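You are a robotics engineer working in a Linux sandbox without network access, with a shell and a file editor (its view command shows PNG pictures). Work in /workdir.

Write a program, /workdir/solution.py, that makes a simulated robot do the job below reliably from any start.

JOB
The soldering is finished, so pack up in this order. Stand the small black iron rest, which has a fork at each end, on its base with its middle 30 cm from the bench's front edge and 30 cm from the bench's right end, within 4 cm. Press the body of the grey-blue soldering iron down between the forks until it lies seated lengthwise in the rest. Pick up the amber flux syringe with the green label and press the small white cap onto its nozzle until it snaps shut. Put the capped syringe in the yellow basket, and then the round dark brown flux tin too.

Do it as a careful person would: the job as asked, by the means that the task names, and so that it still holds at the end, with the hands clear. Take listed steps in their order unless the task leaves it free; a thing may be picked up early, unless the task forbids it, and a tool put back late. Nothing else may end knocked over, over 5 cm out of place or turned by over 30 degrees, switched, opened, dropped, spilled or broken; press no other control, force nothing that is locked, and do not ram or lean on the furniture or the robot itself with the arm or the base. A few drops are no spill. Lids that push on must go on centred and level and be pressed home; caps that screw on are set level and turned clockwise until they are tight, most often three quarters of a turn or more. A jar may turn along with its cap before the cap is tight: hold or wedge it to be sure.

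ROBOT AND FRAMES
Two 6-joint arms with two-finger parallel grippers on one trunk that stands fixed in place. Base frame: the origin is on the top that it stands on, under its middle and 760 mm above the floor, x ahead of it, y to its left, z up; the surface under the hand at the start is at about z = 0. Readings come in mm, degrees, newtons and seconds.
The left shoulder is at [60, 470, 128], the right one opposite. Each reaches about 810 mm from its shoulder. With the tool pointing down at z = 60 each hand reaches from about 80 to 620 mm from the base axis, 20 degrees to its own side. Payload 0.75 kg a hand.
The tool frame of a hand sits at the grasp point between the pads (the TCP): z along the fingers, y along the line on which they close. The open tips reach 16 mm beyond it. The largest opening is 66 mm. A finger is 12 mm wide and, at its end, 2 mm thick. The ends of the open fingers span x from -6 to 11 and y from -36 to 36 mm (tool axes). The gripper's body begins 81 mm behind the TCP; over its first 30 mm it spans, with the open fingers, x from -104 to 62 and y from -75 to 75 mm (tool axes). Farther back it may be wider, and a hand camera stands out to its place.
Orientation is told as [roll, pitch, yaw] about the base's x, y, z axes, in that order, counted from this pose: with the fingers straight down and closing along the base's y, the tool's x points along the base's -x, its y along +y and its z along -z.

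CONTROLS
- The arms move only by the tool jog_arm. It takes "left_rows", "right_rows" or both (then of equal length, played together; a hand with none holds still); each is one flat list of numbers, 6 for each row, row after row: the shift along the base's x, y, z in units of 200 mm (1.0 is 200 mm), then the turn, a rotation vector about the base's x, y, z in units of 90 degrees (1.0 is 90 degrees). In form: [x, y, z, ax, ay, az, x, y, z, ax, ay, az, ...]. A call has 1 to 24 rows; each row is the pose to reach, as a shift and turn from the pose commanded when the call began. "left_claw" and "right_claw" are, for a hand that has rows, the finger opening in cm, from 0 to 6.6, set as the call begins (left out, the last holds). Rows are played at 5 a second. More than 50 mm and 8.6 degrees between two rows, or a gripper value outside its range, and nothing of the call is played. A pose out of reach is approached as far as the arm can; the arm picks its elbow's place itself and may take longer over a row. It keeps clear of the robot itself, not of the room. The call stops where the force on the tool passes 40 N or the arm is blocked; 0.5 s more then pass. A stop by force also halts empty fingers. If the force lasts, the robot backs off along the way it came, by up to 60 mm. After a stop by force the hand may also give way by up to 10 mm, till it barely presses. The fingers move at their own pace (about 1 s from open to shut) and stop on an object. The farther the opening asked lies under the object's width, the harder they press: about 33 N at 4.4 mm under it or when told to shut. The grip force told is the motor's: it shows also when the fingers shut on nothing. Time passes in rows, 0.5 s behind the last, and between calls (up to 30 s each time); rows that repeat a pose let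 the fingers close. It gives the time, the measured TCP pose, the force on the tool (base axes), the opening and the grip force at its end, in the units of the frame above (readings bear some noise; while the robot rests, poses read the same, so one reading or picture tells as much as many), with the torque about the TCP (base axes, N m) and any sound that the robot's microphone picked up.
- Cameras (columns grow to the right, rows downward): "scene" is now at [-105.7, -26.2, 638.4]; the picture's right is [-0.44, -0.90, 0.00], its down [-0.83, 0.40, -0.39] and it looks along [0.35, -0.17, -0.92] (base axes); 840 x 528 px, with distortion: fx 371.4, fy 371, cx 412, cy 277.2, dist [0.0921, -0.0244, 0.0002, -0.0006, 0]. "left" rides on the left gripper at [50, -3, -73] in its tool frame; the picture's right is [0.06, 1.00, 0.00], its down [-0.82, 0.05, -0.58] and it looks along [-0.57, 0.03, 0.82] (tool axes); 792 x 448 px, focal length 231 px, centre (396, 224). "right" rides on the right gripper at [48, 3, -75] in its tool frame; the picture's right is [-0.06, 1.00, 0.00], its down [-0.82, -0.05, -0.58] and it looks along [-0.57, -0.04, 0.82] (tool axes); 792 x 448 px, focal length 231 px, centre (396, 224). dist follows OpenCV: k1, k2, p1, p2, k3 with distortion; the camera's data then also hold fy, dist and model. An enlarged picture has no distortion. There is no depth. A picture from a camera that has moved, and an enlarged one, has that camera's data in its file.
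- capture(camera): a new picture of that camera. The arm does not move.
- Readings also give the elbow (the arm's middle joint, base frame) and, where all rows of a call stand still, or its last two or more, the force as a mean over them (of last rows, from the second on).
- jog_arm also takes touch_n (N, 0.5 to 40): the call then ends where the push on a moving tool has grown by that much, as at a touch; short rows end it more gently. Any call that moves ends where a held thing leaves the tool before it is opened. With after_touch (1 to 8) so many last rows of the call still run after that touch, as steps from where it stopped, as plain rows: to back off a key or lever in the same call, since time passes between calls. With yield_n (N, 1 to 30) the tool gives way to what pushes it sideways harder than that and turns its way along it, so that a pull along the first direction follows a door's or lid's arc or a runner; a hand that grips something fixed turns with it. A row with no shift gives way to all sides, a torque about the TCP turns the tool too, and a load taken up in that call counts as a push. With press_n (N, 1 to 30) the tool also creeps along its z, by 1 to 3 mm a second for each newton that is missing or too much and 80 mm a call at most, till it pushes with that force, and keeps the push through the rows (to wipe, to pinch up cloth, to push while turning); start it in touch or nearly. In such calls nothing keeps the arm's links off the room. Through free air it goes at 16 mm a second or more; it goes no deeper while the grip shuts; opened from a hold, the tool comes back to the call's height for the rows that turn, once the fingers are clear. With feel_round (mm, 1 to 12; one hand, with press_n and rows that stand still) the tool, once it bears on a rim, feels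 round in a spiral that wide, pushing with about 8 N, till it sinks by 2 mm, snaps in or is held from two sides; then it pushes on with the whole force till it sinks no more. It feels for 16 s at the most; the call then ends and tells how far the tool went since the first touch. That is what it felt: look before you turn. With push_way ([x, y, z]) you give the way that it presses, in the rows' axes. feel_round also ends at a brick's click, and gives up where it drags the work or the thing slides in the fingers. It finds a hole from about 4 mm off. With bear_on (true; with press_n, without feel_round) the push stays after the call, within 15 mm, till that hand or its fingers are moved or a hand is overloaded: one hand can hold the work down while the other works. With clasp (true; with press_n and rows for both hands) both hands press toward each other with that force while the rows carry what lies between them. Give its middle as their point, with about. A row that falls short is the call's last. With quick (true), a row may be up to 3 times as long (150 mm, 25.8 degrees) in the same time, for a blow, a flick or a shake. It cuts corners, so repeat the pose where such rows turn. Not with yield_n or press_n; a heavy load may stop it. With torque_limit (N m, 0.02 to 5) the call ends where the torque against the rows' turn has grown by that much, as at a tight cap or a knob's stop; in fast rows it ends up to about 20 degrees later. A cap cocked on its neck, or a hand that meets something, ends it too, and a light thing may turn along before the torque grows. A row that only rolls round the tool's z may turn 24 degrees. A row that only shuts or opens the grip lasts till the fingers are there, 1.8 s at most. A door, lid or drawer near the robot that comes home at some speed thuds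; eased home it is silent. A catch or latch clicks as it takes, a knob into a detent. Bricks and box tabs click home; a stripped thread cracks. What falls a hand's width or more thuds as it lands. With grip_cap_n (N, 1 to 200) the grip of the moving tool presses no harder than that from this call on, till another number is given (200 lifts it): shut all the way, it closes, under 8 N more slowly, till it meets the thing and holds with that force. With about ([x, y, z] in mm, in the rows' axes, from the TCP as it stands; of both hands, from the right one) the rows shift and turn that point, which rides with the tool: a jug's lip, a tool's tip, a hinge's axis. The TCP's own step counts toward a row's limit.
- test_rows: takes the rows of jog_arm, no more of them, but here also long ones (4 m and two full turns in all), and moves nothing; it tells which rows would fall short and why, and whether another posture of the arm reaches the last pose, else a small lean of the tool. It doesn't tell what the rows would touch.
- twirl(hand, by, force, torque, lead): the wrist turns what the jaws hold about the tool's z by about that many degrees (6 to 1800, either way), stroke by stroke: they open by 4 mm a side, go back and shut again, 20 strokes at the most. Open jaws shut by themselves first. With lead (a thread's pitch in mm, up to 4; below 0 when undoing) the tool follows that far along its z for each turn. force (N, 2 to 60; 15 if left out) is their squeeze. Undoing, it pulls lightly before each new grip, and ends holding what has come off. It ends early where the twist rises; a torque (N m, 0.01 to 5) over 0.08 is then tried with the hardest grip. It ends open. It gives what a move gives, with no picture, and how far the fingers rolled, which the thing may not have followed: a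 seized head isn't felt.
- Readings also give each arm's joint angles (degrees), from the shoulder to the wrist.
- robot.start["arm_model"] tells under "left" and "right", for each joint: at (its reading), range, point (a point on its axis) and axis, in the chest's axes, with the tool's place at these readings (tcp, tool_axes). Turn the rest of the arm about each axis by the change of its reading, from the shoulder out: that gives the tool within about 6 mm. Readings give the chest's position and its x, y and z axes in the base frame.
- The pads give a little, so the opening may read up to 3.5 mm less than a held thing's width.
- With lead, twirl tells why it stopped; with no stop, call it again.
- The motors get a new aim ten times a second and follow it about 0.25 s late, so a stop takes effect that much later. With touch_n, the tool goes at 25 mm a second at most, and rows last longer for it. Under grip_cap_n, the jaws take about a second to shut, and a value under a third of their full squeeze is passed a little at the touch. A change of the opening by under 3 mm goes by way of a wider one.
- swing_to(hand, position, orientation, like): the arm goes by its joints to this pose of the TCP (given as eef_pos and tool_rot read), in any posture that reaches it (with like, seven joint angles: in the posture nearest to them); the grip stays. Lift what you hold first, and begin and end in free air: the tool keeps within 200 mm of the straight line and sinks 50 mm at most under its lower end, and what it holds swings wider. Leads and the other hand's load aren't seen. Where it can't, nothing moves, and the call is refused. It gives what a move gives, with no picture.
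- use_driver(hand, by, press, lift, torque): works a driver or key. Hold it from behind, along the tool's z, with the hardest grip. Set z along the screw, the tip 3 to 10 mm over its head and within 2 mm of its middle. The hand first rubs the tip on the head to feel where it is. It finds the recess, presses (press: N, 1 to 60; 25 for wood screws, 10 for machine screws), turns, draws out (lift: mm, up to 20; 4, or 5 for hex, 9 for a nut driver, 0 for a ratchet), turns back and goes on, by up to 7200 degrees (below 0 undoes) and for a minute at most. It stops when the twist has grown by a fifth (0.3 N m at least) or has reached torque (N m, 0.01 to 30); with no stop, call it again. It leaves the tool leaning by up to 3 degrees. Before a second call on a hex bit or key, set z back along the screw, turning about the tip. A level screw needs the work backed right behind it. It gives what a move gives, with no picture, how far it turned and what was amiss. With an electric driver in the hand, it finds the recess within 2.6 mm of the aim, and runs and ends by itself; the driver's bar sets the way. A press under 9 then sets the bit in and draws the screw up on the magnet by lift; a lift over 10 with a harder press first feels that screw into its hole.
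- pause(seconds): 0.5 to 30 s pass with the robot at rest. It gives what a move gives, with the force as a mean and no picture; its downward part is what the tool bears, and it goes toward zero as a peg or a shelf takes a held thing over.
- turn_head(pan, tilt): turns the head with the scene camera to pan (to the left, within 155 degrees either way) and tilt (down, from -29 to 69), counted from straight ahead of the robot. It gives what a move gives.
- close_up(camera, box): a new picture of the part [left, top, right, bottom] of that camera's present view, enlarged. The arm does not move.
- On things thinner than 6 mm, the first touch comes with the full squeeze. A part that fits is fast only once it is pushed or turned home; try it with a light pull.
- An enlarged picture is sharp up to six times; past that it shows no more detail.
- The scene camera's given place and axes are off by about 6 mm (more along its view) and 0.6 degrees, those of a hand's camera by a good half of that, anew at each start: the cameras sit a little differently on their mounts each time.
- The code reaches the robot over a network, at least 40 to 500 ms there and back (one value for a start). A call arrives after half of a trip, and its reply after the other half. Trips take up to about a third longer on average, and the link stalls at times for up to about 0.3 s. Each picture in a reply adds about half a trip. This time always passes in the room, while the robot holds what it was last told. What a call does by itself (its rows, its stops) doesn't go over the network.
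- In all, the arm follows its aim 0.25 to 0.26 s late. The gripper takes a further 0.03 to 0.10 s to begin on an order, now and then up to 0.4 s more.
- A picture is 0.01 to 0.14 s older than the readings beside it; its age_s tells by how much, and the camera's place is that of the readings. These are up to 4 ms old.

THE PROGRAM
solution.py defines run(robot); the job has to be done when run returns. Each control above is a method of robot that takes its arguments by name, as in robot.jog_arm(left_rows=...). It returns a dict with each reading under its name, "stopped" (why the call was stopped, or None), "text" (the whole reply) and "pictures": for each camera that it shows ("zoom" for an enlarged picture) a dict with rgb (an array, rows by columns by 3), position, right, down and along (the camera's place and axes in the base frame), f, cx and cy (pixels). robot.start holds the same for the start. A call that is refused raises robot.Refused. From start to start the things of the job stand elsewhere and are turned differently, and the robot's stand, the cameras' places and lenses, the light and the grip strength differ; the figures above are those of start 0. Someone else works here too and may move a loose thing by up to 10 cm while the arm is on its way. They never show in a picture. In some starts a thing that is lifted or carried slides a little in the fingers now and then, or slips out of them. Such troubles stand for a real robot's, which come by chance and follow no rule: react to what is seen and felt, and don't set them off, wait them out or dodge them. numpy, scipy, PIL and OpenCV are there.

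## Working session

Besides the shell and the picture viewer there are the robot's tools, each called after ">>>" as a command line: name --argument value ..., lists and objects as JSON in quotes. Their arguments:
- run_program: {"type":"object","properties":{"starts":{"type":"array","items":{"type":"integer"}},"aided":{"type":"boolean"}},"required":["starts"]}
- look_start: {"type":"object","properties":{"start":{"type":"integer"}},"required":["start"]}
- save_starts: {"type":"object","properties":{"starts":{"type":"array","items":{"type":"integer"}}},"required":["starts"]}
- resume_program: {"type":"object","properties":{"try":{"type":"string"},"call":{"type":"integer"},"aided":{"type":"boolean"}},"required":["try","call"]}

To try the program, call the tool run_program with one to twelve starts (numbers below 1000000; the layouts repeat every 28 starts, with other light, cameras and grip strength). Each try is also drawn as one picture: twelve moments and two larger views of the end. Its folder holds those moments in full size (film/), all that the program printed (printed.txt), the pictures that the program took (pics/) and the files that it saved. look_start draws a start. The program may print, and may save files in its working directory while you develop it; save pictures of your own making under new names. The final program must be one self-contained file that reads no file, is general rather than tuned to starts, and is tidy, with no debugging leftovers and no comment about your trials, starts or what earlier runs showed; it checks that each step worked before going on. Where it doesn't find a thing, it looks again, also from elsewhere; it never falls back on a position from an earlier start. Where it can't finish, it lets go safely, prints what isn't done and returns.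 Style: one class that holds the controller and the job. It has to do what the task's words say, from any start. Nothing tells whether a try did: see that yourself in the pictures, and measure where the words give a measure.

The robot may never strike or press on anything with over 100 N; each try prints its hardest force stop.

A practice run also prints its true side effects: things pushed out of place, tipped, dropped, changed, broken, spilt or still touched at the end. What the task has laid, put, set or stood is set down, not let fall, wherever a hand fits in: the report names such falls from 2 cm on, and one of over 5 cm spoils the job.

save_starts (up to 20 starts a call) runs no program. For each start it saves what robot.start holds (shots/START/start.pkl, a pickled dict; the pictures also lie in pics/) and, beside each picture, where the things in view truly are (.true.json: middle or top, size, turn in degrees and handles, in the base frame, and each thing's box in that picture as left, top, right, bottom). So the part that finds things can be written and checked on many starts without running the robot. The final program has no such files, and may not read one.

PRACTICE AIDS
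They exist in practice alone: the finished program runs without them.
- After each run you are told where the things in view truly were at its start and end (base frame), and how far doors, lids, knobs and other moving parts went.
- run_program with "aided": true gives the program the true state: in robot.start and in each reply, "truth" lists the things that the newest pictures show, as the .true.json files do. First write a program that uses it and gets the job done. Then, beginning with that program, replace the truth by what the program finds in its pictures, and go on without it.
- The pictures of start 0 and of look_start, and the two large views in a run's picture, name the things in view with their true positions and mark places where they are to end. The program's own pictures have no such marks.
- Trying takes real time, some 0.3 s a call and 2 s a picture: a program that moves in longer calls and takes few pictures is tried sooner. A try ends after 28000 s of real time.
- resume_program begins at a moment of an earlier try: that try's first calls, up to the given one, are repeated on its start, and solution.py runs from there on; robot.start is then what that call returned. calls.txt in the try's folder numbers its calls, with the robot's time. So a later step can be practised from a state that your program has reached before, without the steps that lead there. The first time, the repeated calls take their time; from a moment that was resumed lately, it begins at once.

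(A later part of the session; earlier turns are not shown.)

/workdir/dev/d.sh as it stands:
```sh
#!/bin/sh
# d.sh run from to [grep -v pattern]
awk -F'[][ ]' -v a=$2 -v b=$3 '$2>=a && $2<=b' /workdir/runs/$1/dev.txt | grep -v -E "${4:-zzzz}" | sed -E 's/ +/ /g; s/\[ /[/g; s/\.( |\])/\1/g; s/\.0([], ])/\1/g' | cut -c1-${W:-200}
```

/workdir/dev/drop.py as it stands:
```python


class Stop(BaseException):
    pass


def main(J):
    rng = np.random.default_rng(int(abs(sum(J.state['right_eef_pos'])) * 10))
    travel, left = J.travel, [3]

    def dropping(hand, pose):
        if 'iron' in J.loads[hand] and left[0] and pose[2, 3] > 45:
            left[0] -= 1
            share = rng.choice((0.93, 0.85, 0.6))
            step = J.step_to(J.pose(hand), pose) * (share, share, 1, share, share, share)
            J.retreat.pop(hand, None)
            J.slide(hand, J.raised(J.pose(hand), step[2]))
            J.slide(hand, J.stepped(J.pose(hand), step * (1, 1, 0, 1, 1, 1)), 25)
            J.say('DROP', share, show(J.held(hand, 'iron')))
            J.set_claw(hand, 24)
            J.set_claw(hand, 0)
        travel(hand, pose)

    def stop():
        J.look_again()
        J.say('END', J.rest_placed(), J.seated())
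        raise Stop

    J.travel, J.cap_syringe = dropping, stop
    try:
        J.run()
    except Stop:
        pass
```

```bash
cd /workdir; for s in 31 37; do echo == $s; W=165 dev/d.sh 024_start$s 60 999 'register|TEXT|slide|spot True (basket|tin|cap)|confirm .* (tin|cap|rest|syringe)|travel right .230' | grep -v -E "claw right (24|27|33) "| sed -E 's/left \[.*//' ; done
```

```text
== 31
[61 t102] fit place rest q (0.79,) at [352 -96 0] moved [0 0.1 -0.4 0.1 0.1 -0 ] err [-0.2 1 0.1] tilt 0
[63 t107] claw right 0 -> 7.5 32.8 at [379.1 -115.8 5.1]
[65 t110] fit load rest q (0.7,) at [352 -96 18] moved [-0.1 0.5 -0.2 0.7 -0.1 0.2] err [-0.2 1.3 -0.6] tilt 0
[66 t114] travel right [263.4 -240.2 27.5] rpy[-179.9 -0.7 -125.5] q [49 3 124 -0 54 -6] 
[67 t114] fit load rest q (0.75,) at [234 -222 23] moved [-0.3 -0.7 0.3 -0.6 -0 -0.4] err [0.1 0.1 0.2] tilt 1
[72 t126] claw right 28 -> 28.6 0.1 at [264.6 -237.4 5.3]
[74 t128] fit place rest q (0.76,) at [237 -218 -0] moved [-0 0.5 -0.6 -0.1 0.2 0.3] err [-0.3 0.3 -0.2] tilt 0
[76 t135] travel right [27.1 -213.1 48 ] rpy[180 0 -85.7] q [97 -9 133 0 56 3] 
[77 t135] fit place iron q (0.83,) at [28 -221 7] moved [0 0.8 -1.6 -0.1 0 0.1] err [-0.5 1.4 -2.2] tilt 0
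[79 t138] fit place iron q (0.8,) at [28 -220 6] moved [-0.3 0.9 -0.4 -0.1 -0 -0 ] err [-0.8 2.3 -2.6] tilt 0
[81 t143] claw right 0 -> 19 33.2 at [27.9 -211.7 0.5]
[83 t146] fit load iron q (0.79,) at [28 -219 26] moved [0.9 1.7 -1.2 0.6 0.4 -0.2] err [-1.5 3.1 -2.6] tilt 0
[86 t158] DROP 0.85 [190.1 -206.5 58.3] rpy[-0.2 -0.2 -15.6]
[88 t162] TROUBLE the load of the right hand has slipped
[91 t170] travel right [230 -360 178.2] rpy[-180 0 -147] q [33 -29 124 0 85 -0] 
[95 t170] fit confirm False iron q (0.25,)
[97 t170] fit spot True iron q (4, 0.52, 0.66, 0.66) at [187 -225 8] err [4.7 -1.5 -8.5] tilt 90
[103 t170] fit spot True syringe q (4, 0.83, 0.83, 0.68) at [112 -165 9] err [-0.2 0.9 0 ] tilt 90
[109 t193] travel right [136.2 -212.5 48 ] rpy[180 -15 166.6] q [61 -5 131 17 59 65] 
[110 t193] fit place iron q (79, 0.57, 0.87, 0.87) at [182 -223 12] moved [-5.1 1.1 3.9 -3.6 -5.5 1.9] err [-0.3 0.7 -1.3] tilt 90
[112 t205] fit place iron q (0.84,) at [182 -224 12] moved [0.7 -0.2 -0.5 0 0.1 0 ] err [0.4 0.5 -1.9] tilt 90
[115 t213] claw right 0 -> 16.4 32.6 at [132 -212.9 0 ]
[117 t215] fit load iron q (0.82,) at [183 -223 34] moved [0.1 0.6 0.4 -0.6 0.6 -0.1] err [0.2 -0.1 -1.2] tilt 88
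[120 t225] travel right [38.7 -233.9 23.4] rpy[179.1 -15 168.1] q [81 -11 143 20 48 79] 
[121 t225] fit load iron q (0.82,) at [90 -244 31] moved [0.5 0 -0.2 -0.8 0.1 -0 ] err [-0.2 0.7 -1.8] tilt 91
[128 t239] fit place iron q (0.83,) at [90 -243 8] moved [-0.1 1.4 0.4 -0 -0.2 -0.2] err [0.3 0.3 -1.9] tilt 90
[129 t245] travel right [230 -360 178.2] rpy[-180 0 -147] q [33 -29 124 0 85 -0] 
[132 t254] travel right [99 -245.3 47.6] rpy[-179.9 -0 -12.2] q [81 -15 139 -0 56 -87] 
[133 t254] fit place iron q (0.81,) at [89 -243 8] moved [-1.4 0.2 -0.1 0 0.1 -0.1] err [-1.1 0.4 -2.1] tilt 90
[135 t257] fit place iron q (0.72,) at [88 -243 8] moved [-0.4 0.1 0.1 0.1 0 0 ] err [-1.5 0.5 -2 ] tilt 90
[137 t262] claw right 0 -> 16.1 32.8 at [97.2 -246.2 2.3]
[139 t265] fit load iron q (0.81,) at [90 -243 29] moved [0.7 -0.9 0.5 -0.6 0.6 -0.2] err [-1.2 0.4 -1.9] tilt 90
[141 t271] DROP 0.93 [213.6 -209 57.5] rpy[0.4 0.6 -33.9]
[143 t274] TROUBLE the load of the right hand has slipped
[146 t285] travel right [230 -360 178.2] rpy[-180 0 -147] q [33 -29 124 0 85 -0] 
[150 t285] fit confirm False iron q (0.39,)
[152 t285] fit spot True iron q (4, 0.5, 0.68, 0.68) at [223 -204 8] err [9.1 -4.6 -16.5] tilt 2
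[158 t285] fit spot True syringe q (4, 0.81, 0.81, 0.71) at [112 -165 9] err [-0 0.9 0 ] tilt 90
[164 t309] travel right [181.5 -172.5 48 ] rpy[180 0 -37.7] q [68 2 121 0 57 -74] 
[165 t309] fit place iron q (0.64,) at [224 -205 7] moved [1 -0.4 -1.9 0 0 1.1] err [10.5 -4.6 -18.4] tilt 2
[169 t316] fit place iron q (0.65,) at [222 -204 9] moved [-1.3 0.8 2.6 0.1 0 -0 ] err [9.2 -3.8 -15.9] tilt 2
[171 t321] claw right 0 -> 16.6 32.7 at [179.8 -174.5 3.3]
[173 t324] fit load iron q (0.75,) at [225 -203 34] moved [2.1 0.2 3.9 -1.3 -2.2 -0.2] err [10.6 -3.9 -11 ] tilt 1
[176 t340] travel right [145 -240.4 23.2] rpy[179.8 2.6 -36.9] q [68 -9 139 3 49 -77] 
[177 t340] fit load iron q (0.78,) at [190 -269 30] moved [-0.9 0.9 -0.2 2 -0.5 0.4] err [9.5 -2.1 -12.3] tilt 4
[184 t354] fit place iron q (0.78,) at [186 -279 5] moved [-3.7 -8.3 -1.2 -0.2 0.1 -5.1] err [10 -7.6 -4.1] tilt 0
[185 t361] travel right [230 -360 178.2] rpy[-180 0 -147] q [33 -29 124 0 85 -0] 
[187 t368] travel right [192.5 -284.7 44.6] rpy[179.5 0.5 -42.2] q [55 -14 139 1 55 -83] 
[188 t368] fit place iron q (0.66,) at [183 -276 5] moved [-2.4 2.6 -0.1 -0 -0 0.1] err [7.6 -5 -4.1] tilt 0
[190 t371] fit place iron q (0.65,) at [184 -276 5] moved [0.3 -0.1 0.1 -0.1 -0.1 0.2] err [7.9 -5.1 -4 ] tilt 0
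[192 t376] claw right 0 -> 19 32.2 at [189.3 -282.5 -0.6]
[194 t379] fit load iron q (0.66,) at [180 -270 29] moved [-5.3 5.4 2.8 -0.1 1 -0.1] err [1.9 -0.1 -1.1] tilt 1
[196 t385] DROP 0.85 [218.3 -214.9 56.6] rpy[0.4 0.7 -36 ]
[198 t388] TROUBLE the load of the right hand has slipped
[201 t398] travel right [230 -360 178.2] rpy[-180 0 -147] q [33 -29 124 0 85 -0] 
[205 t398] fit confirm True iron q (0.82,) at [222 -209 27] moved [0.2 -2 -0 -0 0 -1.9] err [-0 0.1 -1.8] tilt 90
[211 t398] fit spot True syringe q (4, 0.81, 0.81, 0.69) at [112 -165 9] err [-0.1 0.9 0 ] tilt 90
[217 t416] travel right [229.3 -214.5 65.9] rpy[-179.8 0.6 -36.6] q [57 -3 122 1 60 -87] 
[218 t416] fit place iron q (0.76,) at [221 -208 26] moved [-1.3 0.8 -0.5 0.1 0.1 -0.2] err [-1.4 0.8 -2.4] tilt 90
[220 t420] fit place iron q (0.76,) at [220 -208 26] moved [-0.4 0.7 0.1 -0.1 -0 0 ] err [-1.7 1.5 -2.2] tilt 90
[222 t425] claw right 0 -> 16.1 33 at [226.6 -213.4 19.2]
[224 t427] fit load iron q (0.78,) at [222 -209 47] moved [0.6 -1 0.6 -0.8 1.3 0.1] err [-1 0.3 -2.9] tilt 90
[225 t430] travel right [227.7 -211.7 49.2] rpy[-178.7 0 -34.8] q [58 -2 125 -0 56 -87] 
[226 t430] fit load iron q (0.8,) at [221 -208 56] moved [-0 -0.3 -0.4 -0 -0.2 0 ] err [-0.3 0.7 -2.6] tilt 89
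[226 t430] fit place rest q (0.69,) at [237 -218 -3] moved [-0.3 -0.4 -2.6 -0.2 -0.5 -0.5] err [-0.1 -0.3 -2.7] tilt 0
[230 t437] fit load iron q (0.75,) at [222 -206 41] moved [0.1 0.4 -0.7 -0.2 1.6 0.1] err [-0.9 1 -3.5] tilt 88
[230 t437] fit place rest q (0.68,) at [237 -218 -4] moved [0 0.2 -1 0.2 -0.3 0.3] err [-0.2 -0.1 -3.7] tilt 0
[240 t458] fit place iron q (0.76,) at [221 -205 26] moved [-0.6 0.7 0.5 0 0 0.2] err [-1.5 1.9 -2.4] tilt 90
[241 t464] travel right [230 -360 178.2] rpy[-180 0 -147] q [33 -29 124 0 85 -0] 
[245 t464] fit confirm True iron q (0.81,) at [223 -207 26] moved [2.2 -1.5 -0 -0 -0 0 ] err [0.8 0.4 -2.4] tilt 90
[251 t464] fit spot True syringe q (4, 0.81, 0.81, 0.69) at [112 -165 9] err [-0.2 0.9 0 ] tilt 90
[255 t464] END True True
[255 t464] cpu 98.185834207
== 37
[60 t91] fit load iron q (0.82,) at [58 -288 29] moved [1 1.4 0.2 -0.9 0.5 -0.1] err [-0.2 1.9 -2.1] tilt 0
[63 t102] DROP 0.6 [154.1 -236.9 56.7] rpy[-0.6 0.1 1.5]
[65 t105] TROUBLE the load of the right hand has slipped
[69 t114] travel right [230 -360 178.2] rpy[-180 0 -147] q [33 -29 124 0 85 -0] 
[73 t114] fit confirm False iron q (0.25,)
[75 t114] fit spot True iron q (4, 0.65, 0.69, 0.69) at [147 -235 8] err [-0.1 1.2 -0.5] tilt 0
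[81 t114] fit spot True syringe q (4, 0.74, 0.74, 0.66) at [115 -107 9] err [0.3 1.7 0 ] tilt 90
[88 t130] travel right [156.2 -234.1 48 ] rpy[180 0 3.8] q [68 -10 135 -0 56 -115] 
[89 t130] fit place iron q (0.87,) at [146 -235 8] moved [-0.7 -0.3 -1 -0 -0.1 -0.1] err [-0.8 0.9 -1.5] tilt 0
[91 t134] fit place iron q (0.86,) at [146 -235 7] moved [-0 0.2 -0 0 -0 0.2] err [-0.8 1.1 -1.5] tilt 0
[93 t138] claw right 0 -> 19.2 33.3 at [154.3 -234.9 2 ]
[95 t140] fit load iron q (0.84,) at [146 -234 27] moved [-0.2 -0.7 0.3 0.4 -0.1 -0.5] err [-0.9 1.2 -0.8] tilt 0
[97 t148] DROP 0.85 [217 -205.5 58.4] rpy[0.6 -0.6 -58.6]
[99 t151] TROUBLE the load of the right hand has slipped
[102 t159] travel right [230 -360 178.2] rpy[-180 0 -147] q [33 -29 124 0 85 -0] 
[106 t159] fit confirm False iron q (0.24,)
[108 t159] fit spot True iron q (4, 0.93, 0.93, 0.79) at [193 -213 8] err [5.6 -2.7 -8.5] tilt 175
[114 t159] fit spot True syringe q (4, 0.74, 0.74, 0.66) at [115 -107 9] err [0.4 1.7 0 ] tilt 90
[120 t174] travel right [149.1 -185.5 48 ] rpy[180 0 -31.9] q [73 -2 126 0 57 -75] 
[121 t174] fit place iron q (0.86,) at [188 -209 7] moved [-5.7 4.4 -1.3 0 -0.2 0.6] err [0 2 -9.8] tilt 175
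[123 t176] fit place iron q (0.76,) at [188 -210 9] moved [0.9 -1.1 2.1 0 0 0.5] err [1.1 1.1 -7.7] tilt 175
[125 t180] claw right 0 -> 19.2 33 at [143.7 -183.4 3.1]
[127 t183] fit load iron q (0.84,) at [187 -209 32] moved [-1.1 0.8 1.1 -1.1 -3 0.1] err [0.1 1.9 -4.8] tilt 175
[128 t188] travel right [140 -175.6 26.1] rpy[179.4 3 -61.4] q [73 1 127 3 50 -47] 
[129 t188] fit load iron q (0.86,) at [164 -218 34] moved [-1.4 0.5 2.4 -4 -1 -0.9] err [-1.2 3.1 0.1] tilt 178
[136 t200] fit place iron q (0.88,) at [167 -222 8] moved [1 -1 0.2 -0 -0 -0.2] err [-0.7 1.5 -0.9] tilt 179
[137 t205] travel right [230 -360 178.2] rpy[-180 0 -147] q [33 -29 124 0 85 -0] 
[139 t211] travel right [171.4 -230.2 47.6] rpy[-179.8 0.1 -61.5] q [66 -8 132 -0 56 -53] 
[140 t211] fit place iron q (0.82,) at [167 -222 8] moved [0.2 0.2 0.4 0.1 0.1 -0 ] err [-0.5 1.7 -0.7] tilt 179
[142 t214] fit place iron q (0.74,) at [167 -222 9] moved [-0.1 -0.3 0.6 0.2 0.2 0.1] err [-0.5 1.4 -0.2] tilt 179
[145 t220] claw right 0 -> 19.2 33.4 at [172.2 -230.7 4 ]
[147 t222] fit load iron q (0.72,) at [168 -222 30] moved [0.4 0.1 0.2 1 0.1 0 ] err [-0.3 1.4 -1.1] tilt 179
[149 t227] DROP 0.93 [226.6 -202.1 59.1] rpy[0.6 0.5 -68.5]
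[151 t230] TROUBLE the load of the right hand has slipped
[154 t238] travel right [230 -360 178.2] rpy[-180 0 -147] q [33 -29 124 0 85 -0] 
[158 t238] fit confirm False iron q (0.23,)
[160 t238] fit spot False iron q (4, 0.53, 0.72, 0.72)
[163 t243] fit spot True iron q (4, 0.54, 0.74, 0.74) at [229 -205 8] err [5.7 -2.3 -11.5] tilt 136
[170 t246] fit spot True syringe q (4, 0.75, 0.75, 0.67) at [116 -107 9] err [0.5 1.7 0 ] tilt 90
[177 t261] travel right [240.1 -154.4 52 ] rpy[-168 15 77.7] q [57 20 96 6 82 159] 
[178 t261] fit place iron q (79, 0.25, 0.87, 0.87) at [219 -202 26] moved [-9.9 2.9 17.9 19 41.9 11.8] err [-0.5 0.8 -0.3] tilt 136
[180 t276] fit place iron q (0.85,) at [219 -203 26] moved [-0.3 -0.4 -0.3 -0.3 0 -0.1] err [-0.9 0.4 -0.5] tilt 136
[183 t282] claw right 0 -> 18.9 32.6 at [222.6 -150.9 36.8]
[185 t284] fit load iron q (0.66,) at [216 -207 47] moved [-3.1 -4.3 -1.1 -0.7 3.2 -2.6] err [-4.6 1.9 -2.9] tilt 123
[187 t297] travel right [143.8 -191.4 29.6] rpy[-170.3 16.3 112.9] q [75 11 115 -2 73 144] 
[188 t297] fit load iron q (19, 0.37, 0.91, 0.88) at [164 -246 20] moved [-1.3 -0.4 -11.3 8.5 7.4 -1.1] err [1 -0.8 -1.3] tilt 167
[195 t311] fit place iron q (0.91,) at [163 -246 8] moved [-0.7 -1 0.2 0.3 0 0.2] err [1.1 -0.8 -1.4] tilt 179
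[196 t317] travel right [230 -360 178.2] rpy[-180 0 -147] q [33 -29 124 0 85 -0] 
[198 t322] travel right [165.9 -254.3 47.2] rpy[-179.7 0.5 -69.7] q [64 -13 137 0 55 -46] 
[199 t322] fit place iron q (0.85,) at [161 -243 8] moved [-1.4 3.2 0.1 0.2 0 -0.3] err [-0.4 2.3 -1.4] tilt 179
[201 t325] fit place iron q (0.77,) at [162 -243 9] moved [0.3 -0.4 0.8 0.3 0.1 -0.2] err [-0.2 1.9 -0.7] tilt 179
[204 t331] claw right 0 -> 19.2 33.1 at [164.4 -251.6 2.3]
[206 t333] fit load iron q (0.78,) at [162 -244 29] moved [-0.2 -0.5 -0.8 1.3 -0.2 0 ] err [-0.2 1.4 -2 ] tilt 179
[208 t338] travel right [233 -210.5 51.7] rpy[179.6 -0.9 -71 ] q [57 1 121 -1 59 -52] 
[209 t338] fit load iron q (0.75,) at [232 -202 58] moved [0 -0.1 -0.1 0 0.6 -0.2] err [-0.6 1.4 -2.6] tilt 179
[209 t338] fit place rest q (0.72,) at [237 -220 -1] moved [0.1 -0.2 -1.5 -0 -0.3 -0.3] err [0.6 0.5 -1.1] tilt 0
[214 t346] fit load iron q (0.75,) at [230 -204 43] moved [0 0.3 -0.1 0 -0.4 -0.1] err [0 2.3 -2 ] tilt 179
[214 t346] fit place rest q (0.68,) at [237 -221 -2] moved [-0.1 -0.2 -0.7 -0.5 -0.1 -0.1] err [0.5 0.5 -1.8] tilt 0
[223 t362] fit place iron q (0.76,) at [230 -203 25] moved [-0.4 0.3 0.5 0.1 0.1 0.1] err [-0.4 1.9 -2.1] tilt 180
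[224 t367] travel right [230 -360 178.2] rpy[-180 0 -147] q [33 -29 124 0 85 -0] 
[228 t367] fit confirm True iron q (0.71,) at [231 -204 25] moved [1.3 -1.4 0 -0 0 0 ] err [0.9 0.5 -2.1] tilt 180
[234 t367] fit spot True syringe q (4, 0.76, 0.76, 0.67) at [116 -107 9] err [0.5 1.7 0 ] tilt 90
[238 t367] END True True
[238 t367] cpu 78.015361798
```

```bash
cd /workdir && for s in 44 35 34; do echo == $s; W=150 dev/d.sh 024_start$s 60 999 'register|TEXT' | grep -B5 -E "TROUBLE the right (arm|hand)" | grep -v '^--' ; done
```

```text
== 44
[87 t138] fit place iron q (79, 0.59, 0.74, 0.74) at [208 -260 7] moved [0.7 0.1 -1.3 -2 -8.8 -0.1] err [3.2 -0.4 -1.9] tilt 0
[88 t149] slide right [3.3 1.9 -22.8] left [-0.2 1.4 -0 0.1 0 0.3] F [0.9, 1.2, 5.5] 
[89 t149] fit place iron q (0.68,) at [208 -259 7] moved [-0.1 0.3 0.1 0.1 0.1 -0 ] err [3.1 -0.1 -1.8] tilt 0
[90 t152] slide right [0.2 1.8 -21.8] left [0.5 -1.2 -2.6 -0.2 -0 -0.2] F [-7.4, 1.7, 19.6] 
[91 t154] slide right [0.5 -1.2 -2.6] left [0.8 -1.3 -2.5 -0.3 0.1 -0.2] F [-11.2, -3.8, 31.3] 
[92 t155] TROUBLE the right arm was stopped: stopped in row 5 (right hand): the force on the tool passed its limit at 42 N (the readings are from afte
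== 35
[205 t361] slide right [-5.2 6.1 -1.6] left [-7.5 3.5 -6.1 -1.8 -8.4 -0.6] F [5.8, 7.9, 0.1] 
[206 t362] slide right [-7.5 3.5 -6.1] left [-8.5 1.7 -6.8 -2.4 -8.1 -1.1] F [5, 10.4, -0.2] 
[207 t363] slide right [-8.5 1.7 -6.8] left [-9.7 2.3 -6.9 -2.2 -7.7 -1.4] F [6.5, 8.2, -0.2] 
[208 t363] fit place iron q (0.87,) at [233 -239 32] moved [-0.1 0.2 1.5 -0.3 -0.1 0.3] err [0.7 -1 1.3] tilt 37
[209 t365] slide right [-9.1 2.7 -27.1] left [-9.9 2.3 -26.4 -2.7 -7.7 -1.4] F [2.9, 9.3, 1.3] 
[209 t365] TROUBLE the right hand is held up
[243 t410] fit load iron q (0.62,) at [233 -246 45] moved [-0.8 -4.1 3.2 -0.5 -0.7 -0.3] err [-1.4 -6.8 7.2] tilt 82
[243 t410] fit place rest q (0.8,) at [235 -224 1] moved [-0.8 -0.5 2.7 0 0.2 0.4] err [-0.4 -1.4 0.5] tilt 0
[244 t413] slide right [-0.3 3.1 -5.2] left [-1.8 -2.2 -2.1 -0.6 0.4 0.6] F [-4.4, -3.1, 5.6] 
[245 t414] slide right [-1.8 -2.2 -2.1] left [-0.2 -0.3 -0.6 0 0.2 -0.6] F [2, 2.3, 7.4] 
[246 t417] slide right [-0.2 -0.3 -14.6] left [-1.1 -3.2 -10.5 -1 0.5 -0.1] F [-4.1, -5, 33.8] 
[247 t419] TROUBLE the right arm was stopped: stopped in row 6 (right hand): the force on the tool passed its limit at 40 N (the readings are from aft
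== 34
[196 t313] slide right [-9.3 3.1 0.9] left [-0.6 -0.5 -0.4 0.3 -0.4 -0.5] F [-2.4, -13.7, 1] 
[197 t313] fit place iron q (0.81,) at [249 -210 32] moved [-1.3 0.8 1.3 0.5 -0.8 -0.9] err [-0.5 -0.5 1.3] tilt 42
[198 t316] slide right [-1.3 -0.2 -20.2] left [1 1.3 -0.2 0.3 -0 -0.1] F [0.1, 3.2, 4.3] 
[199 t318] claw right 0 -> 0 17.8 at [290.2 -178.2 28.9]
[200 t319] claw right 33 -> 33 0.1 at [289.8 -178.5 27.6]
[200 t319] TROUBLE the right hand missed its grip
```

```bash
cd /workdir && wc -l src/*.py && cat build.sh && cat src/p0*.py src/p1*.py
```

```text
  120 src/p0.py
  208 src/p1.py
  280 src/p2.py
  134 src/p3.py
  225 src/p4.py
  182 src/p5.py
  310 src/p6.py
    4 src/p7.py
 1463 total
#!/bin/sh
cd /workdir; cat src/p*.py > dev/sol.py
if [ -n "$1" ]; then cat dev/sol.py dev/logger.py $1 > solution.py; else cp dev/sol.py solution.py; fi
python -m pyflakes solution.py 2>/dev/null | grep -v redefinition; python -m py_compile solution.py
"""Pack up the soldering bench: rest, iron, capped syringe and flux tin.

The head camera is calibrated on the wood grain of the bench, which also gives a map of that grain.
Each hand camera is calibrated on its own fingers and finds its place on the map, which corrects the
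motor readings. Things are found by colour and measured by fitting their outlines. Units are mm and
degrees; a pose is a 4 x 4 matrix in the base frame; a hand's pose is that of the point between its
fingertips.
"""
import re
from functools import lru_cache
from itertools import product

import cv2
import numpy as np
from numpy.linalg import inv, norm
from scipy.ndimage import grey_dilation
from scipy.optimize import least_squares
from scipy.spatial import ConvexHull
from scipy.spatial.transform import Rotation

SIDE = {'right': 1, 'left': -1}
SHOULDER = {hand: np.array([60.0, -470.0 * side, 128.2]) for hand, side in SIDE.items()}
UPPER_ARM = np.array([60.0, 0.0, 300.0])
FOREARM = 300.0
WRIST_TO_TCP = 200.0
TCP_TO_TIPS = np.array([3.3, 0.0, 17.0])
JOINT_LOW = np.array([-170, -100, 22, -170, 15, -170])
JOINT_HIGH = np.array([170, 67, 174, 170, 122, 170])
JOINT_MARGIN = np.array([12, 12, 36, 12, 12, 12])
# How far an arm's model may be off: six joint angles, three shifts of its base and two tilts.
ARM_DOUBT = np.array([1.5, 0.7, 0.7, 4, 1.5, 3, 5, 5, 3, 0.4, 0.4])
STIFFNESS = np.array([1.0, 3.8, 5.5, 1.4, 1.2, 0.2])  # N m for each degree that a command leads its joint

MAP_CORNER = np.array([-260, -720])
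MAP_SIZE = (780, 1140)
SURVEY_VIEWS = ((80, 69), (35, 42), (-40, 42), (-80, 69), (0, 69))
SEARCH_VIEWS = ((0, 69), (-70, 69), (70, 69))

RIM_HEIGHT = 94
PILE_HEIGHT = RIM_HEIGHT + 20  # allowed for broad things that lie across the basket's rim; slim ones get half
ROUND = ('cap', 'tin')

# Tones relative to the bench's wood: the usual value and the tolerance.
COLOURS = {
    'wood': ((-0.1, 0.06, 0.0), (0.6, 0.18, 0.035)),
    'black': ((-0.15, -0.25, 0.03), (0.45, 0.13, 0.035)),
    'blue': ((-0.1, -0.55, 0.02), (1.3, 0.17, 0.05)),
    'amber': ((0.25, 0.48, 0.18), (0.6, 0.27, 0.09)),
    'green': ((0.0, -0.35, 0.18), (0.8, 0.2, 0.09)),
    'white': ((0.95, -0.26, 0.03), (0.45, 0.15, 0.05)),
    'brown': ((-0.15, -0.04, 0.052), (0.7, 0.14, 0.03)),
    'yellow': ((0.2, 1.6, 0.9), (1.2, 1.6, 0.75)),
}
# How a thing looks from above: the heights of its origin and of its top, the radius of its corners, the
# least score of a match, and its patches of colour, each as (colour, least x, greatest x, half width).
LOOKS = {
    'basket': (0, RIM_HEIGHT, 38, 0.25, [('yellow', -119, 119, 66)]),
    'syringe': (9, 10, 0, 0.4, [('amber', -36, -15, 9), ('green', -15, 21, 9), ('amber', 21, 36, 9), ('white', 36, 43, 6)]),
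    'rest': (0, 8, 5, 0.35, [('black', -56, 56, 23)]),
    'iron': (8.5, 11, 4, 0.5, [('blue', -58, 58, 11)]),
    'tin': (5, 7, 27, 0.33, [('brown', -27, 27, 27)]),
    'cap': (6, 7, 7, 0.5, [('white', -7, 7, 7)]),
}
# The share of a thing's outline that has to lie on edges for the thing to count as seen, from afar and from close by.
FAR_FIT = {'basket': 0.35, 'syringe': 0.4, 'rest': 0.45, 'iron': 0.42, 'tin': 0.5, 'cap': 0.6}
NEAR_FIT = {'basket': 0.35, 'syringe': 0.42, 'rest': 0.5, 'iron': 0.5, 'tin': 0.45, 'cap': 0.5}

# Where the fingertips take a thing off the bench, in its own frame: the choices of x, the z, and the choices of yaw.
GRIPS = {
    'rest': ((34, -46), 6.5, (90, 270)),
    'iron': ((9,), -5.5, (0, 180)),
    'syringe': ((0,), -5.5, (0, 180)),
    'cap': ((0,), -3.5, range(0, 360, 15)),
    'tin': ((0,), -3.8, range(0, 360, 15)),
}
SPARE_SHIFTS = {'iron': (-20, 20, 40, -61), 'syringe': (-15, 15, -28, 28)}
WIDTH = {'rest': 8, 'iron': 20, 'syringe': 18, 'cap': 13, 'tin': 53}
OPENING = {'rest': 28, 'iron': 33, 'syringe': 36, 'cap': 33, 'tin': 66}
TIN_THICKNESS = 10

REST_GOAL = (300, 300, 0)  # from the bench's front right corner
IRON_SEAT = (-19, 0, 26.5)  # in the rest's frame
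CAP_SEAT = (49, 0, 0)  # in the syringe's frame

PLAY = 20
RELEASE = 7
HOVER = 45
CARRY = 22
SAFE_GAP = 15
WALL_GAP = 5
PILE_GAP = 10
TURNS = sorted(range(-165, 181, 15), key=abs)
ROUNDS = 10


class PackUp:
    """The controller and the job."""

    def __init__(self, robot):
        self.robot = robot
        self.state = dict(robot.start)
        self.random = np.random.default_rng(0)
        self.shapes = self.make_shapes()
        self.fence = self.skin(self.shapes['fence'])
        self.mount = {camera: np.eye(4) for camera in ('scene', *SIDE)}
        self.arm_error = {hand: np.zeros_like(ARM_DOUBT) for hand in SIDE}
        self.arm_covariance = {hand: np.diag(ARM_DOUBT ** 2) for hand in SIDE}
        self.lead = {hand: np.zeros(6) for hand in SIDE}
        self.retreat = {}
        self.barred = []
        self.loads = {hand: {} for hand in SIDE}
        self.gripped = {}
        self.dropped = set()
        self.sightings = {}
        self.places = {'robot': np.eye(4)}
        self.cells = np.dstack([*(np.indices(MAP_SIZE) + MAP_CORNER[:, None, None]), np.zeros(MAP_SIZE)])
        self.grain = self.wood = self.bare = self.corner = self.pile = self.yellow = self.cap_sound = None
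        self.capped = False
        self.stowed = {}

    # ------------------------------------------------------------------ geometry

    @staticmethod
    def frame(shift=(0, 0, 0), turn=(0, 0, 0)):
        """The pose with this position and rotation vector."""
        pose = np.eye(4)
        pose[:3, :3] = cv2.Rodrigues(np.radians(np.asarray(turn, float)))[0]
        pose[:3, 3] = shift
        return pose

    @staticmethod
    def apply(pose, points):
        return np.asarray(points, float) @ pose[:3, :3].T + pose[:3, 3]

    @staticmethod
    def step_to(start, end):
        """The shift and the rotation vector, in base axes, that lead from one pose to another."""
        turn = Rotation.from_matrix(end[:3, :3] @ start[:3, :3].T).as_rotvec(degrees=True)
        return np.r_[end[:3, 3] - start[:3, 3], turn]

    @staticmethod
    def heading(pose):
        return np.degrees(np.arctan2(pose[1, 0], pose[0, 0]))

    def stepped(self, pose, step):
        result = self.frame(turn=step[3:]) @ pose
        result[:3, 3] = pose[:3, 3] + step[:3]
        return result

    def raised(self, pose, height):
        return self.frame((0, 0, height)) @ pose

    def backed(self, pose):
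        return pose @ self.frame((0, 0, -HOVER))

    def pointing_down(self, point, yaw, pitch=0):
        """A hand pose with its x axis (the camera's side) toward yaw, leaning to that side by pitch."""
        return self.frame(point, (0, 0, yaw)) @ self.frame(turn=(0, pitch, 0)) @ self.frame(turn=(180, 0, 0))

    # ------------------------------------------------------------------ shapes, as lists of convex parts

    @staticmethod
    def part(points):
        hull = ConvexHull(points)
        return {'points': hull.points, 'faces': hull.simplices, 'planes': np.unique(hull.equations.round(5), axis=0)}

    def moved(self, pose, parts):
        return [{'points': self.apply(pose, part['points']), 'faces': part['faces'], 'planes': part['planes'] @ inv(pose)}
                for part in parts]

    def box(self, xs, ys, zs):
        return self.part(list(product(xs, ys, zs)))

    def slab(self, *levels):
        """A part through level rounded rectangles, each as (z, half length, half width, corner radius)."""
        arc = np.radians(np.linspace(0, 90, 7))
        return self.part([(sx * (length - radius + radius * np.cos(a)), sy * (width - radius + radius * np.sin(a)), z)
                          for z, length, width, radius in levels for sx, sy, a in product((1, -1), (1, -1), arc)])

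    def disc(self, *levels):
        """A part that is round about z, through (z, radius) levels."""
        return self.slab(*[(z, radius, radius, radius) for z, radius in levels])

    def rod(self, *sections, widen=1.0):
        """A part that is round about x, through (x, radius) sections."""
        return self.part([(x, widen * radius * np.cos(a), radius * np.sin(a))
                          for x, radius in sections for a in np.radians(np.arange(0, 360, 15))])

    def make_shapes(self):
        forks = [self.box(xs, ys, zs) for xs in ((30, 38), (-50, -42))
                 for ys, zs in (((-12, 12), (4, 18)), ((12, 17), (4, 28)), ((-17, -12), (4, 28)))]
        mast = [self.disc((0, 50), (65, 50)), self.disc((65, 35), (100, 35)),
                *self.moved(self.frame((0, 0, 80), (0, -17.4, 0)), [self.disc((0, 18), (480, 18))])]
        base = [self.disc((0, 102), (20, 102)), self.disc((20, 70), (85, 70)), self.disc((85, 42), (150, 42)),
                self.box((-198, -60), (-50, 50), (0, 70))]
        guarded = [self.disc((0, 115), (90, 115)), self.disc((90, 70), (150, 70)), self.box((-210, 0), (-70, 70), (0, 103))]
        feet = [self.frame((x, y, 0)) for x, y, _ in SHOULDER.values()]
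        return {
            'robot': mast + [part for foot in feet for part in self.moved(foot, base)],
            'fence': [self.box((-400, -60), (-1, 1), (195, 260)), *(part for foot in feet for part in self.moved(foot, guarded))],
            'forearm': [self.box((-22, 22), (-38, 38), (0, FOREARM + 20))],
            'wrist': [self.box((-25, 19), (-75, 75), (-130, -92)), self.box((19, 60), (-14, 14), (-128, -88)),
                      self.box((-108, -25), (-24, 24), (-175, -113)), self.box((-45, 35), (-40, 40), (-217, -120))],
            'rest': [self.slab((0, 56, 22, 5), (4, 56, 22, 5)), *forks],
            'iron': [self.slab((-8.5, 56, 8.2, 3), (-6.7, 57.7, 10, 4), (6.7, 57.7, 10, 4), (8.5, 56, 8.2, 3)),
                     self.rod((57.8, 7), (69, 4)), self.rod((69, 2.6), (105, 2.6), (117.3, 0.3))],
            'syringe': [self.rod((-43, 9), (-37, 9), widen=4 / 3), self.rod((-37, 9), (-15, 9)),
                        self.rod((-15, 9), (21, 9)), self.rod((21, 9), (36, 9)), self.rod((36, 8.6), (43, 5))],
            'cap': [self.disc((-6, 6.1), (5, 6.1), (6, 5.4))],
            'tin': [self.disc((-5, 26), (4, 26)), self.disc((4, 26.2), (5, 26.2))],
            'hollow': [self.slab((4, 91, 31, 24), (86, 110, 56, 30), (PILE_HEIGHT, 111, 57, 30))],
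            'basket': [self.slab((0, 93, 33, 24), (86, 112, 58, 30)),
                       self.slab((86, 119.5, 66, 38), (RIM_HEIGHT, 119.5, 66, 38))],
        }

    @lru_cache(maxsize=32)
    def fingers(self, opening):
        """Both fingers, through sections given as (z, least x, greatest x, inner y, outer y)."""
        tip, knee, root = (0, -4.7, 4.7, 0, 0.4), (-45, -19.6, 12.6, 3.7, 23), (-70, -28, 23, 6, 27.3)
        slide = (-90, -24, 18, 7, 27.3)
        return [self.part([(x, side * (opening / 2 + y), z) for z, *span in pair for x in span[:2] for y in span[2:]])
                for pair in ((tip, knee), (knee, root, slide)) for side in (1, -1)]

    def scenery(self, *skip):
        """The pose and the parts of everything known, but for the things and hands to skip."""
        items = [(pose, self.shapes[name]) for name, pose in self.places.items() if name not in skip]
        for hand in (hand for hand in SIDE if hand not in skip):
            items.append((self.pose(hand), self.fingers(self.opening(hand))))
            items += [(self.held(hand, name), self.shapes[name]) for name in self.loads[hand] if name not in skip]
        return items

    def skin(self, parts):
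        """Points spread over the parts' surfaces, about 4 mm apart."""
        for part in (part for part in parts if 'skin' not in part):
            corners = part['points'][part['faces']]
            areas = norm(np.cross(corners[:, 1] - corners[:, 0], corners[:, 2] - corners[:, 0]), axis=1) / 2
            faces = self.random.choice(corners, int(areas.sum() / 16), p=areas / areas.sum())
            weights = self.random.dirichlet((1, 1, 1), len(faces))
            part['skin'] = np.vstack([part['points'], np.einsum('ij,ijk->ik', weights, faces)])
        return np.vstack([part['skin'] for part in parts])

    @staticmethod
    def outside(part, points):
        """How far each point lies outside a part."""
        return (points @ part['planes'][:, :3].T + part['planes'][:, 3]).max(-1)

    def gap(self, pose, parts, points):
        """The least distance between the parts and the points, counted up to 30 mm."""
        points, least = self.apply(inv(pose), points), 30
        for part in parts:
            near = points
            for axis, (low, high) in enumerate(zip(part['points'].min(0) - least, part['points'].max(0) + least)):
                near = near[(near[:, axis] > low) & (near[:, axis] < high)]
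            least = self.outside(part, near).min(initial=least)
        return least

    # ------------------------------------------------------------------ kinematics

    def links(self, hand, joints):
        """Poses of the forearm (at the elbow) and of the hand."""
        side = SIDE[hand]
        upper = self.frame(SHOULDER[hand], (0, 0, side * joints[0])) @ self.frame(turn=(0, joints[1], 0))
        fore = upper @ self.frame(UPPER_ARM, (0, joints[2], 0)) @ self.frame(turn=(0, 0, side * joints[3]))
        wrist = fore @ self.frame((0, 0, FOREARM), (0, joints[4], 0)) @ self.frame(turn=(0, 0, side * joints[5]))
        return fore, wrist @ self.frame(TCP_TO_TIPS + (0, 0, WRIST_TO_TCP))

    def solve(self, hand, pose):
        """Joint angles for a hand pose, with the elbow up; the arm is stretched if it is too far."""
        side = SIDE[hand]
        x, y, z = self.apply(pose, -TCP_TO_TIPS - (0, 0, WRIST_TO_TCP)) - SHOULDER[hand]
        reach, upper = norm((x, y, z)), norm(UPPER_ARM)
        crank = np.arctan2(UPPER_ARM[0], UPPER_ARM[2])
        lift = np.arccos(min(1, (reach ** 2 + upper ** 2 - FOREARM ** 2) / (2 * reach * upper)))
        bend = np.arccos(min(1, (reach ** 2 - upper ** 2 - FOREARM ** 2) / (2 * upper * FOREARM)))
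        waist, shoulder, elbow = np.degrees([np.arctan2(y, x), np.arccos(z / reach) - lift - crank, bend + crank])
        rest = inv(self.frame(turn=(0, 0, waist)) @ self.frame(turn=(0, shoulder + elbow, 0))) @ pose
        roll, pitch, twist = np.degrees([np.arctan2(rest[1, 2], rest[0, 2]), np.arccos(np.clip(rest[2, 2], -1, 1)),
                                         np.arctan2(rest[2, 1], -rest[2, 0])])
        return np.array([side * waist, shoulder, elbow, side * roll, pitch, side * twist])

    def base_error(self, hand, error):
        return self.frame(SHOULDER[hand] + error[6:9], (*error[9:], 0)) @ self.frame(-SHOULDER[hand])

    def motors(self, hand, pose):
        """The joint readings at which a hand truly has a pose."""
        return self.solve(hand, inv(self.base_error(hand, self.arm_error[hand])) @ pose) - self.arm_error[hand][:6]

    def joint_room(self, hand, pose):
        """How much of its usual margin the tightest joint has left at a pose."""
        joints = self.motors(hand, pose)
        return min(((joints - JOINT_LOW) / JOINT_MARGIN).min(), (JOINT_HIGH - joints).min() / JOINT_MARGIN.min())

    def reading(self, hand):
        """The hand's pose as its motors tell it."""
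        pose = self.frame(self.state[f'{hand}_eef_pos'])
        pose[:3, :3] = Rotation.from_euler('xyz', self.state[f'{hand}_tool_rot'], degrees=True).as_matrix()
        return pose @ self.frame(turn=(0, 180, 0)) @ self.frame(TCP_TO_TIPS)

    def joints(self, hand):
        return self.solve(hand, self.reading(hand))

    def correction(self, hand, error):
        """What turns the present readings into true poses, if the arm's model has this error."""
        joints = np.delete(self.state[f'{hand}_joint angles'], 2)
        return self.base_error(hand, error) @ self.links(hand, joints + error[:6])[1] @ inv(self.links(hand, joints)[1])

    def pose(self, hand):
        return self.correction(hand, self.arm_error[hand]) @ self.reading(hand)

    def held(self, hand, name):
        return self.pose(hand) @ self.loads[hand][name]

    def opening(self, hand):
        return self.state[f'{hand}_width']

    def slipped(self, hand):
        """Say if a hand's fingers have shut farther than its load allows."""
        return bool(self.loads[hand]) and self.opening(hand) < self.gripped[hand] - 5.5

    def call(self, control, **arguments):
        """Use a control; keep track of the cap's last sound, and of how far the joints creep toward their commands."""
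        commands = {hand: self.joints(hand) + self.lead[hand] for hand in SIDE}
        reply = getattr(self.robot, control)(**arguments)
        self.state.update(reply)
        self.cap_sound = [self.cap_sound, *re.findall('snap|pop', str(reply.get('heard')))][-1]
        self.lead = {hand: commands[hand] - self.joints(hand) for hand in SIDE}
        return reply
```

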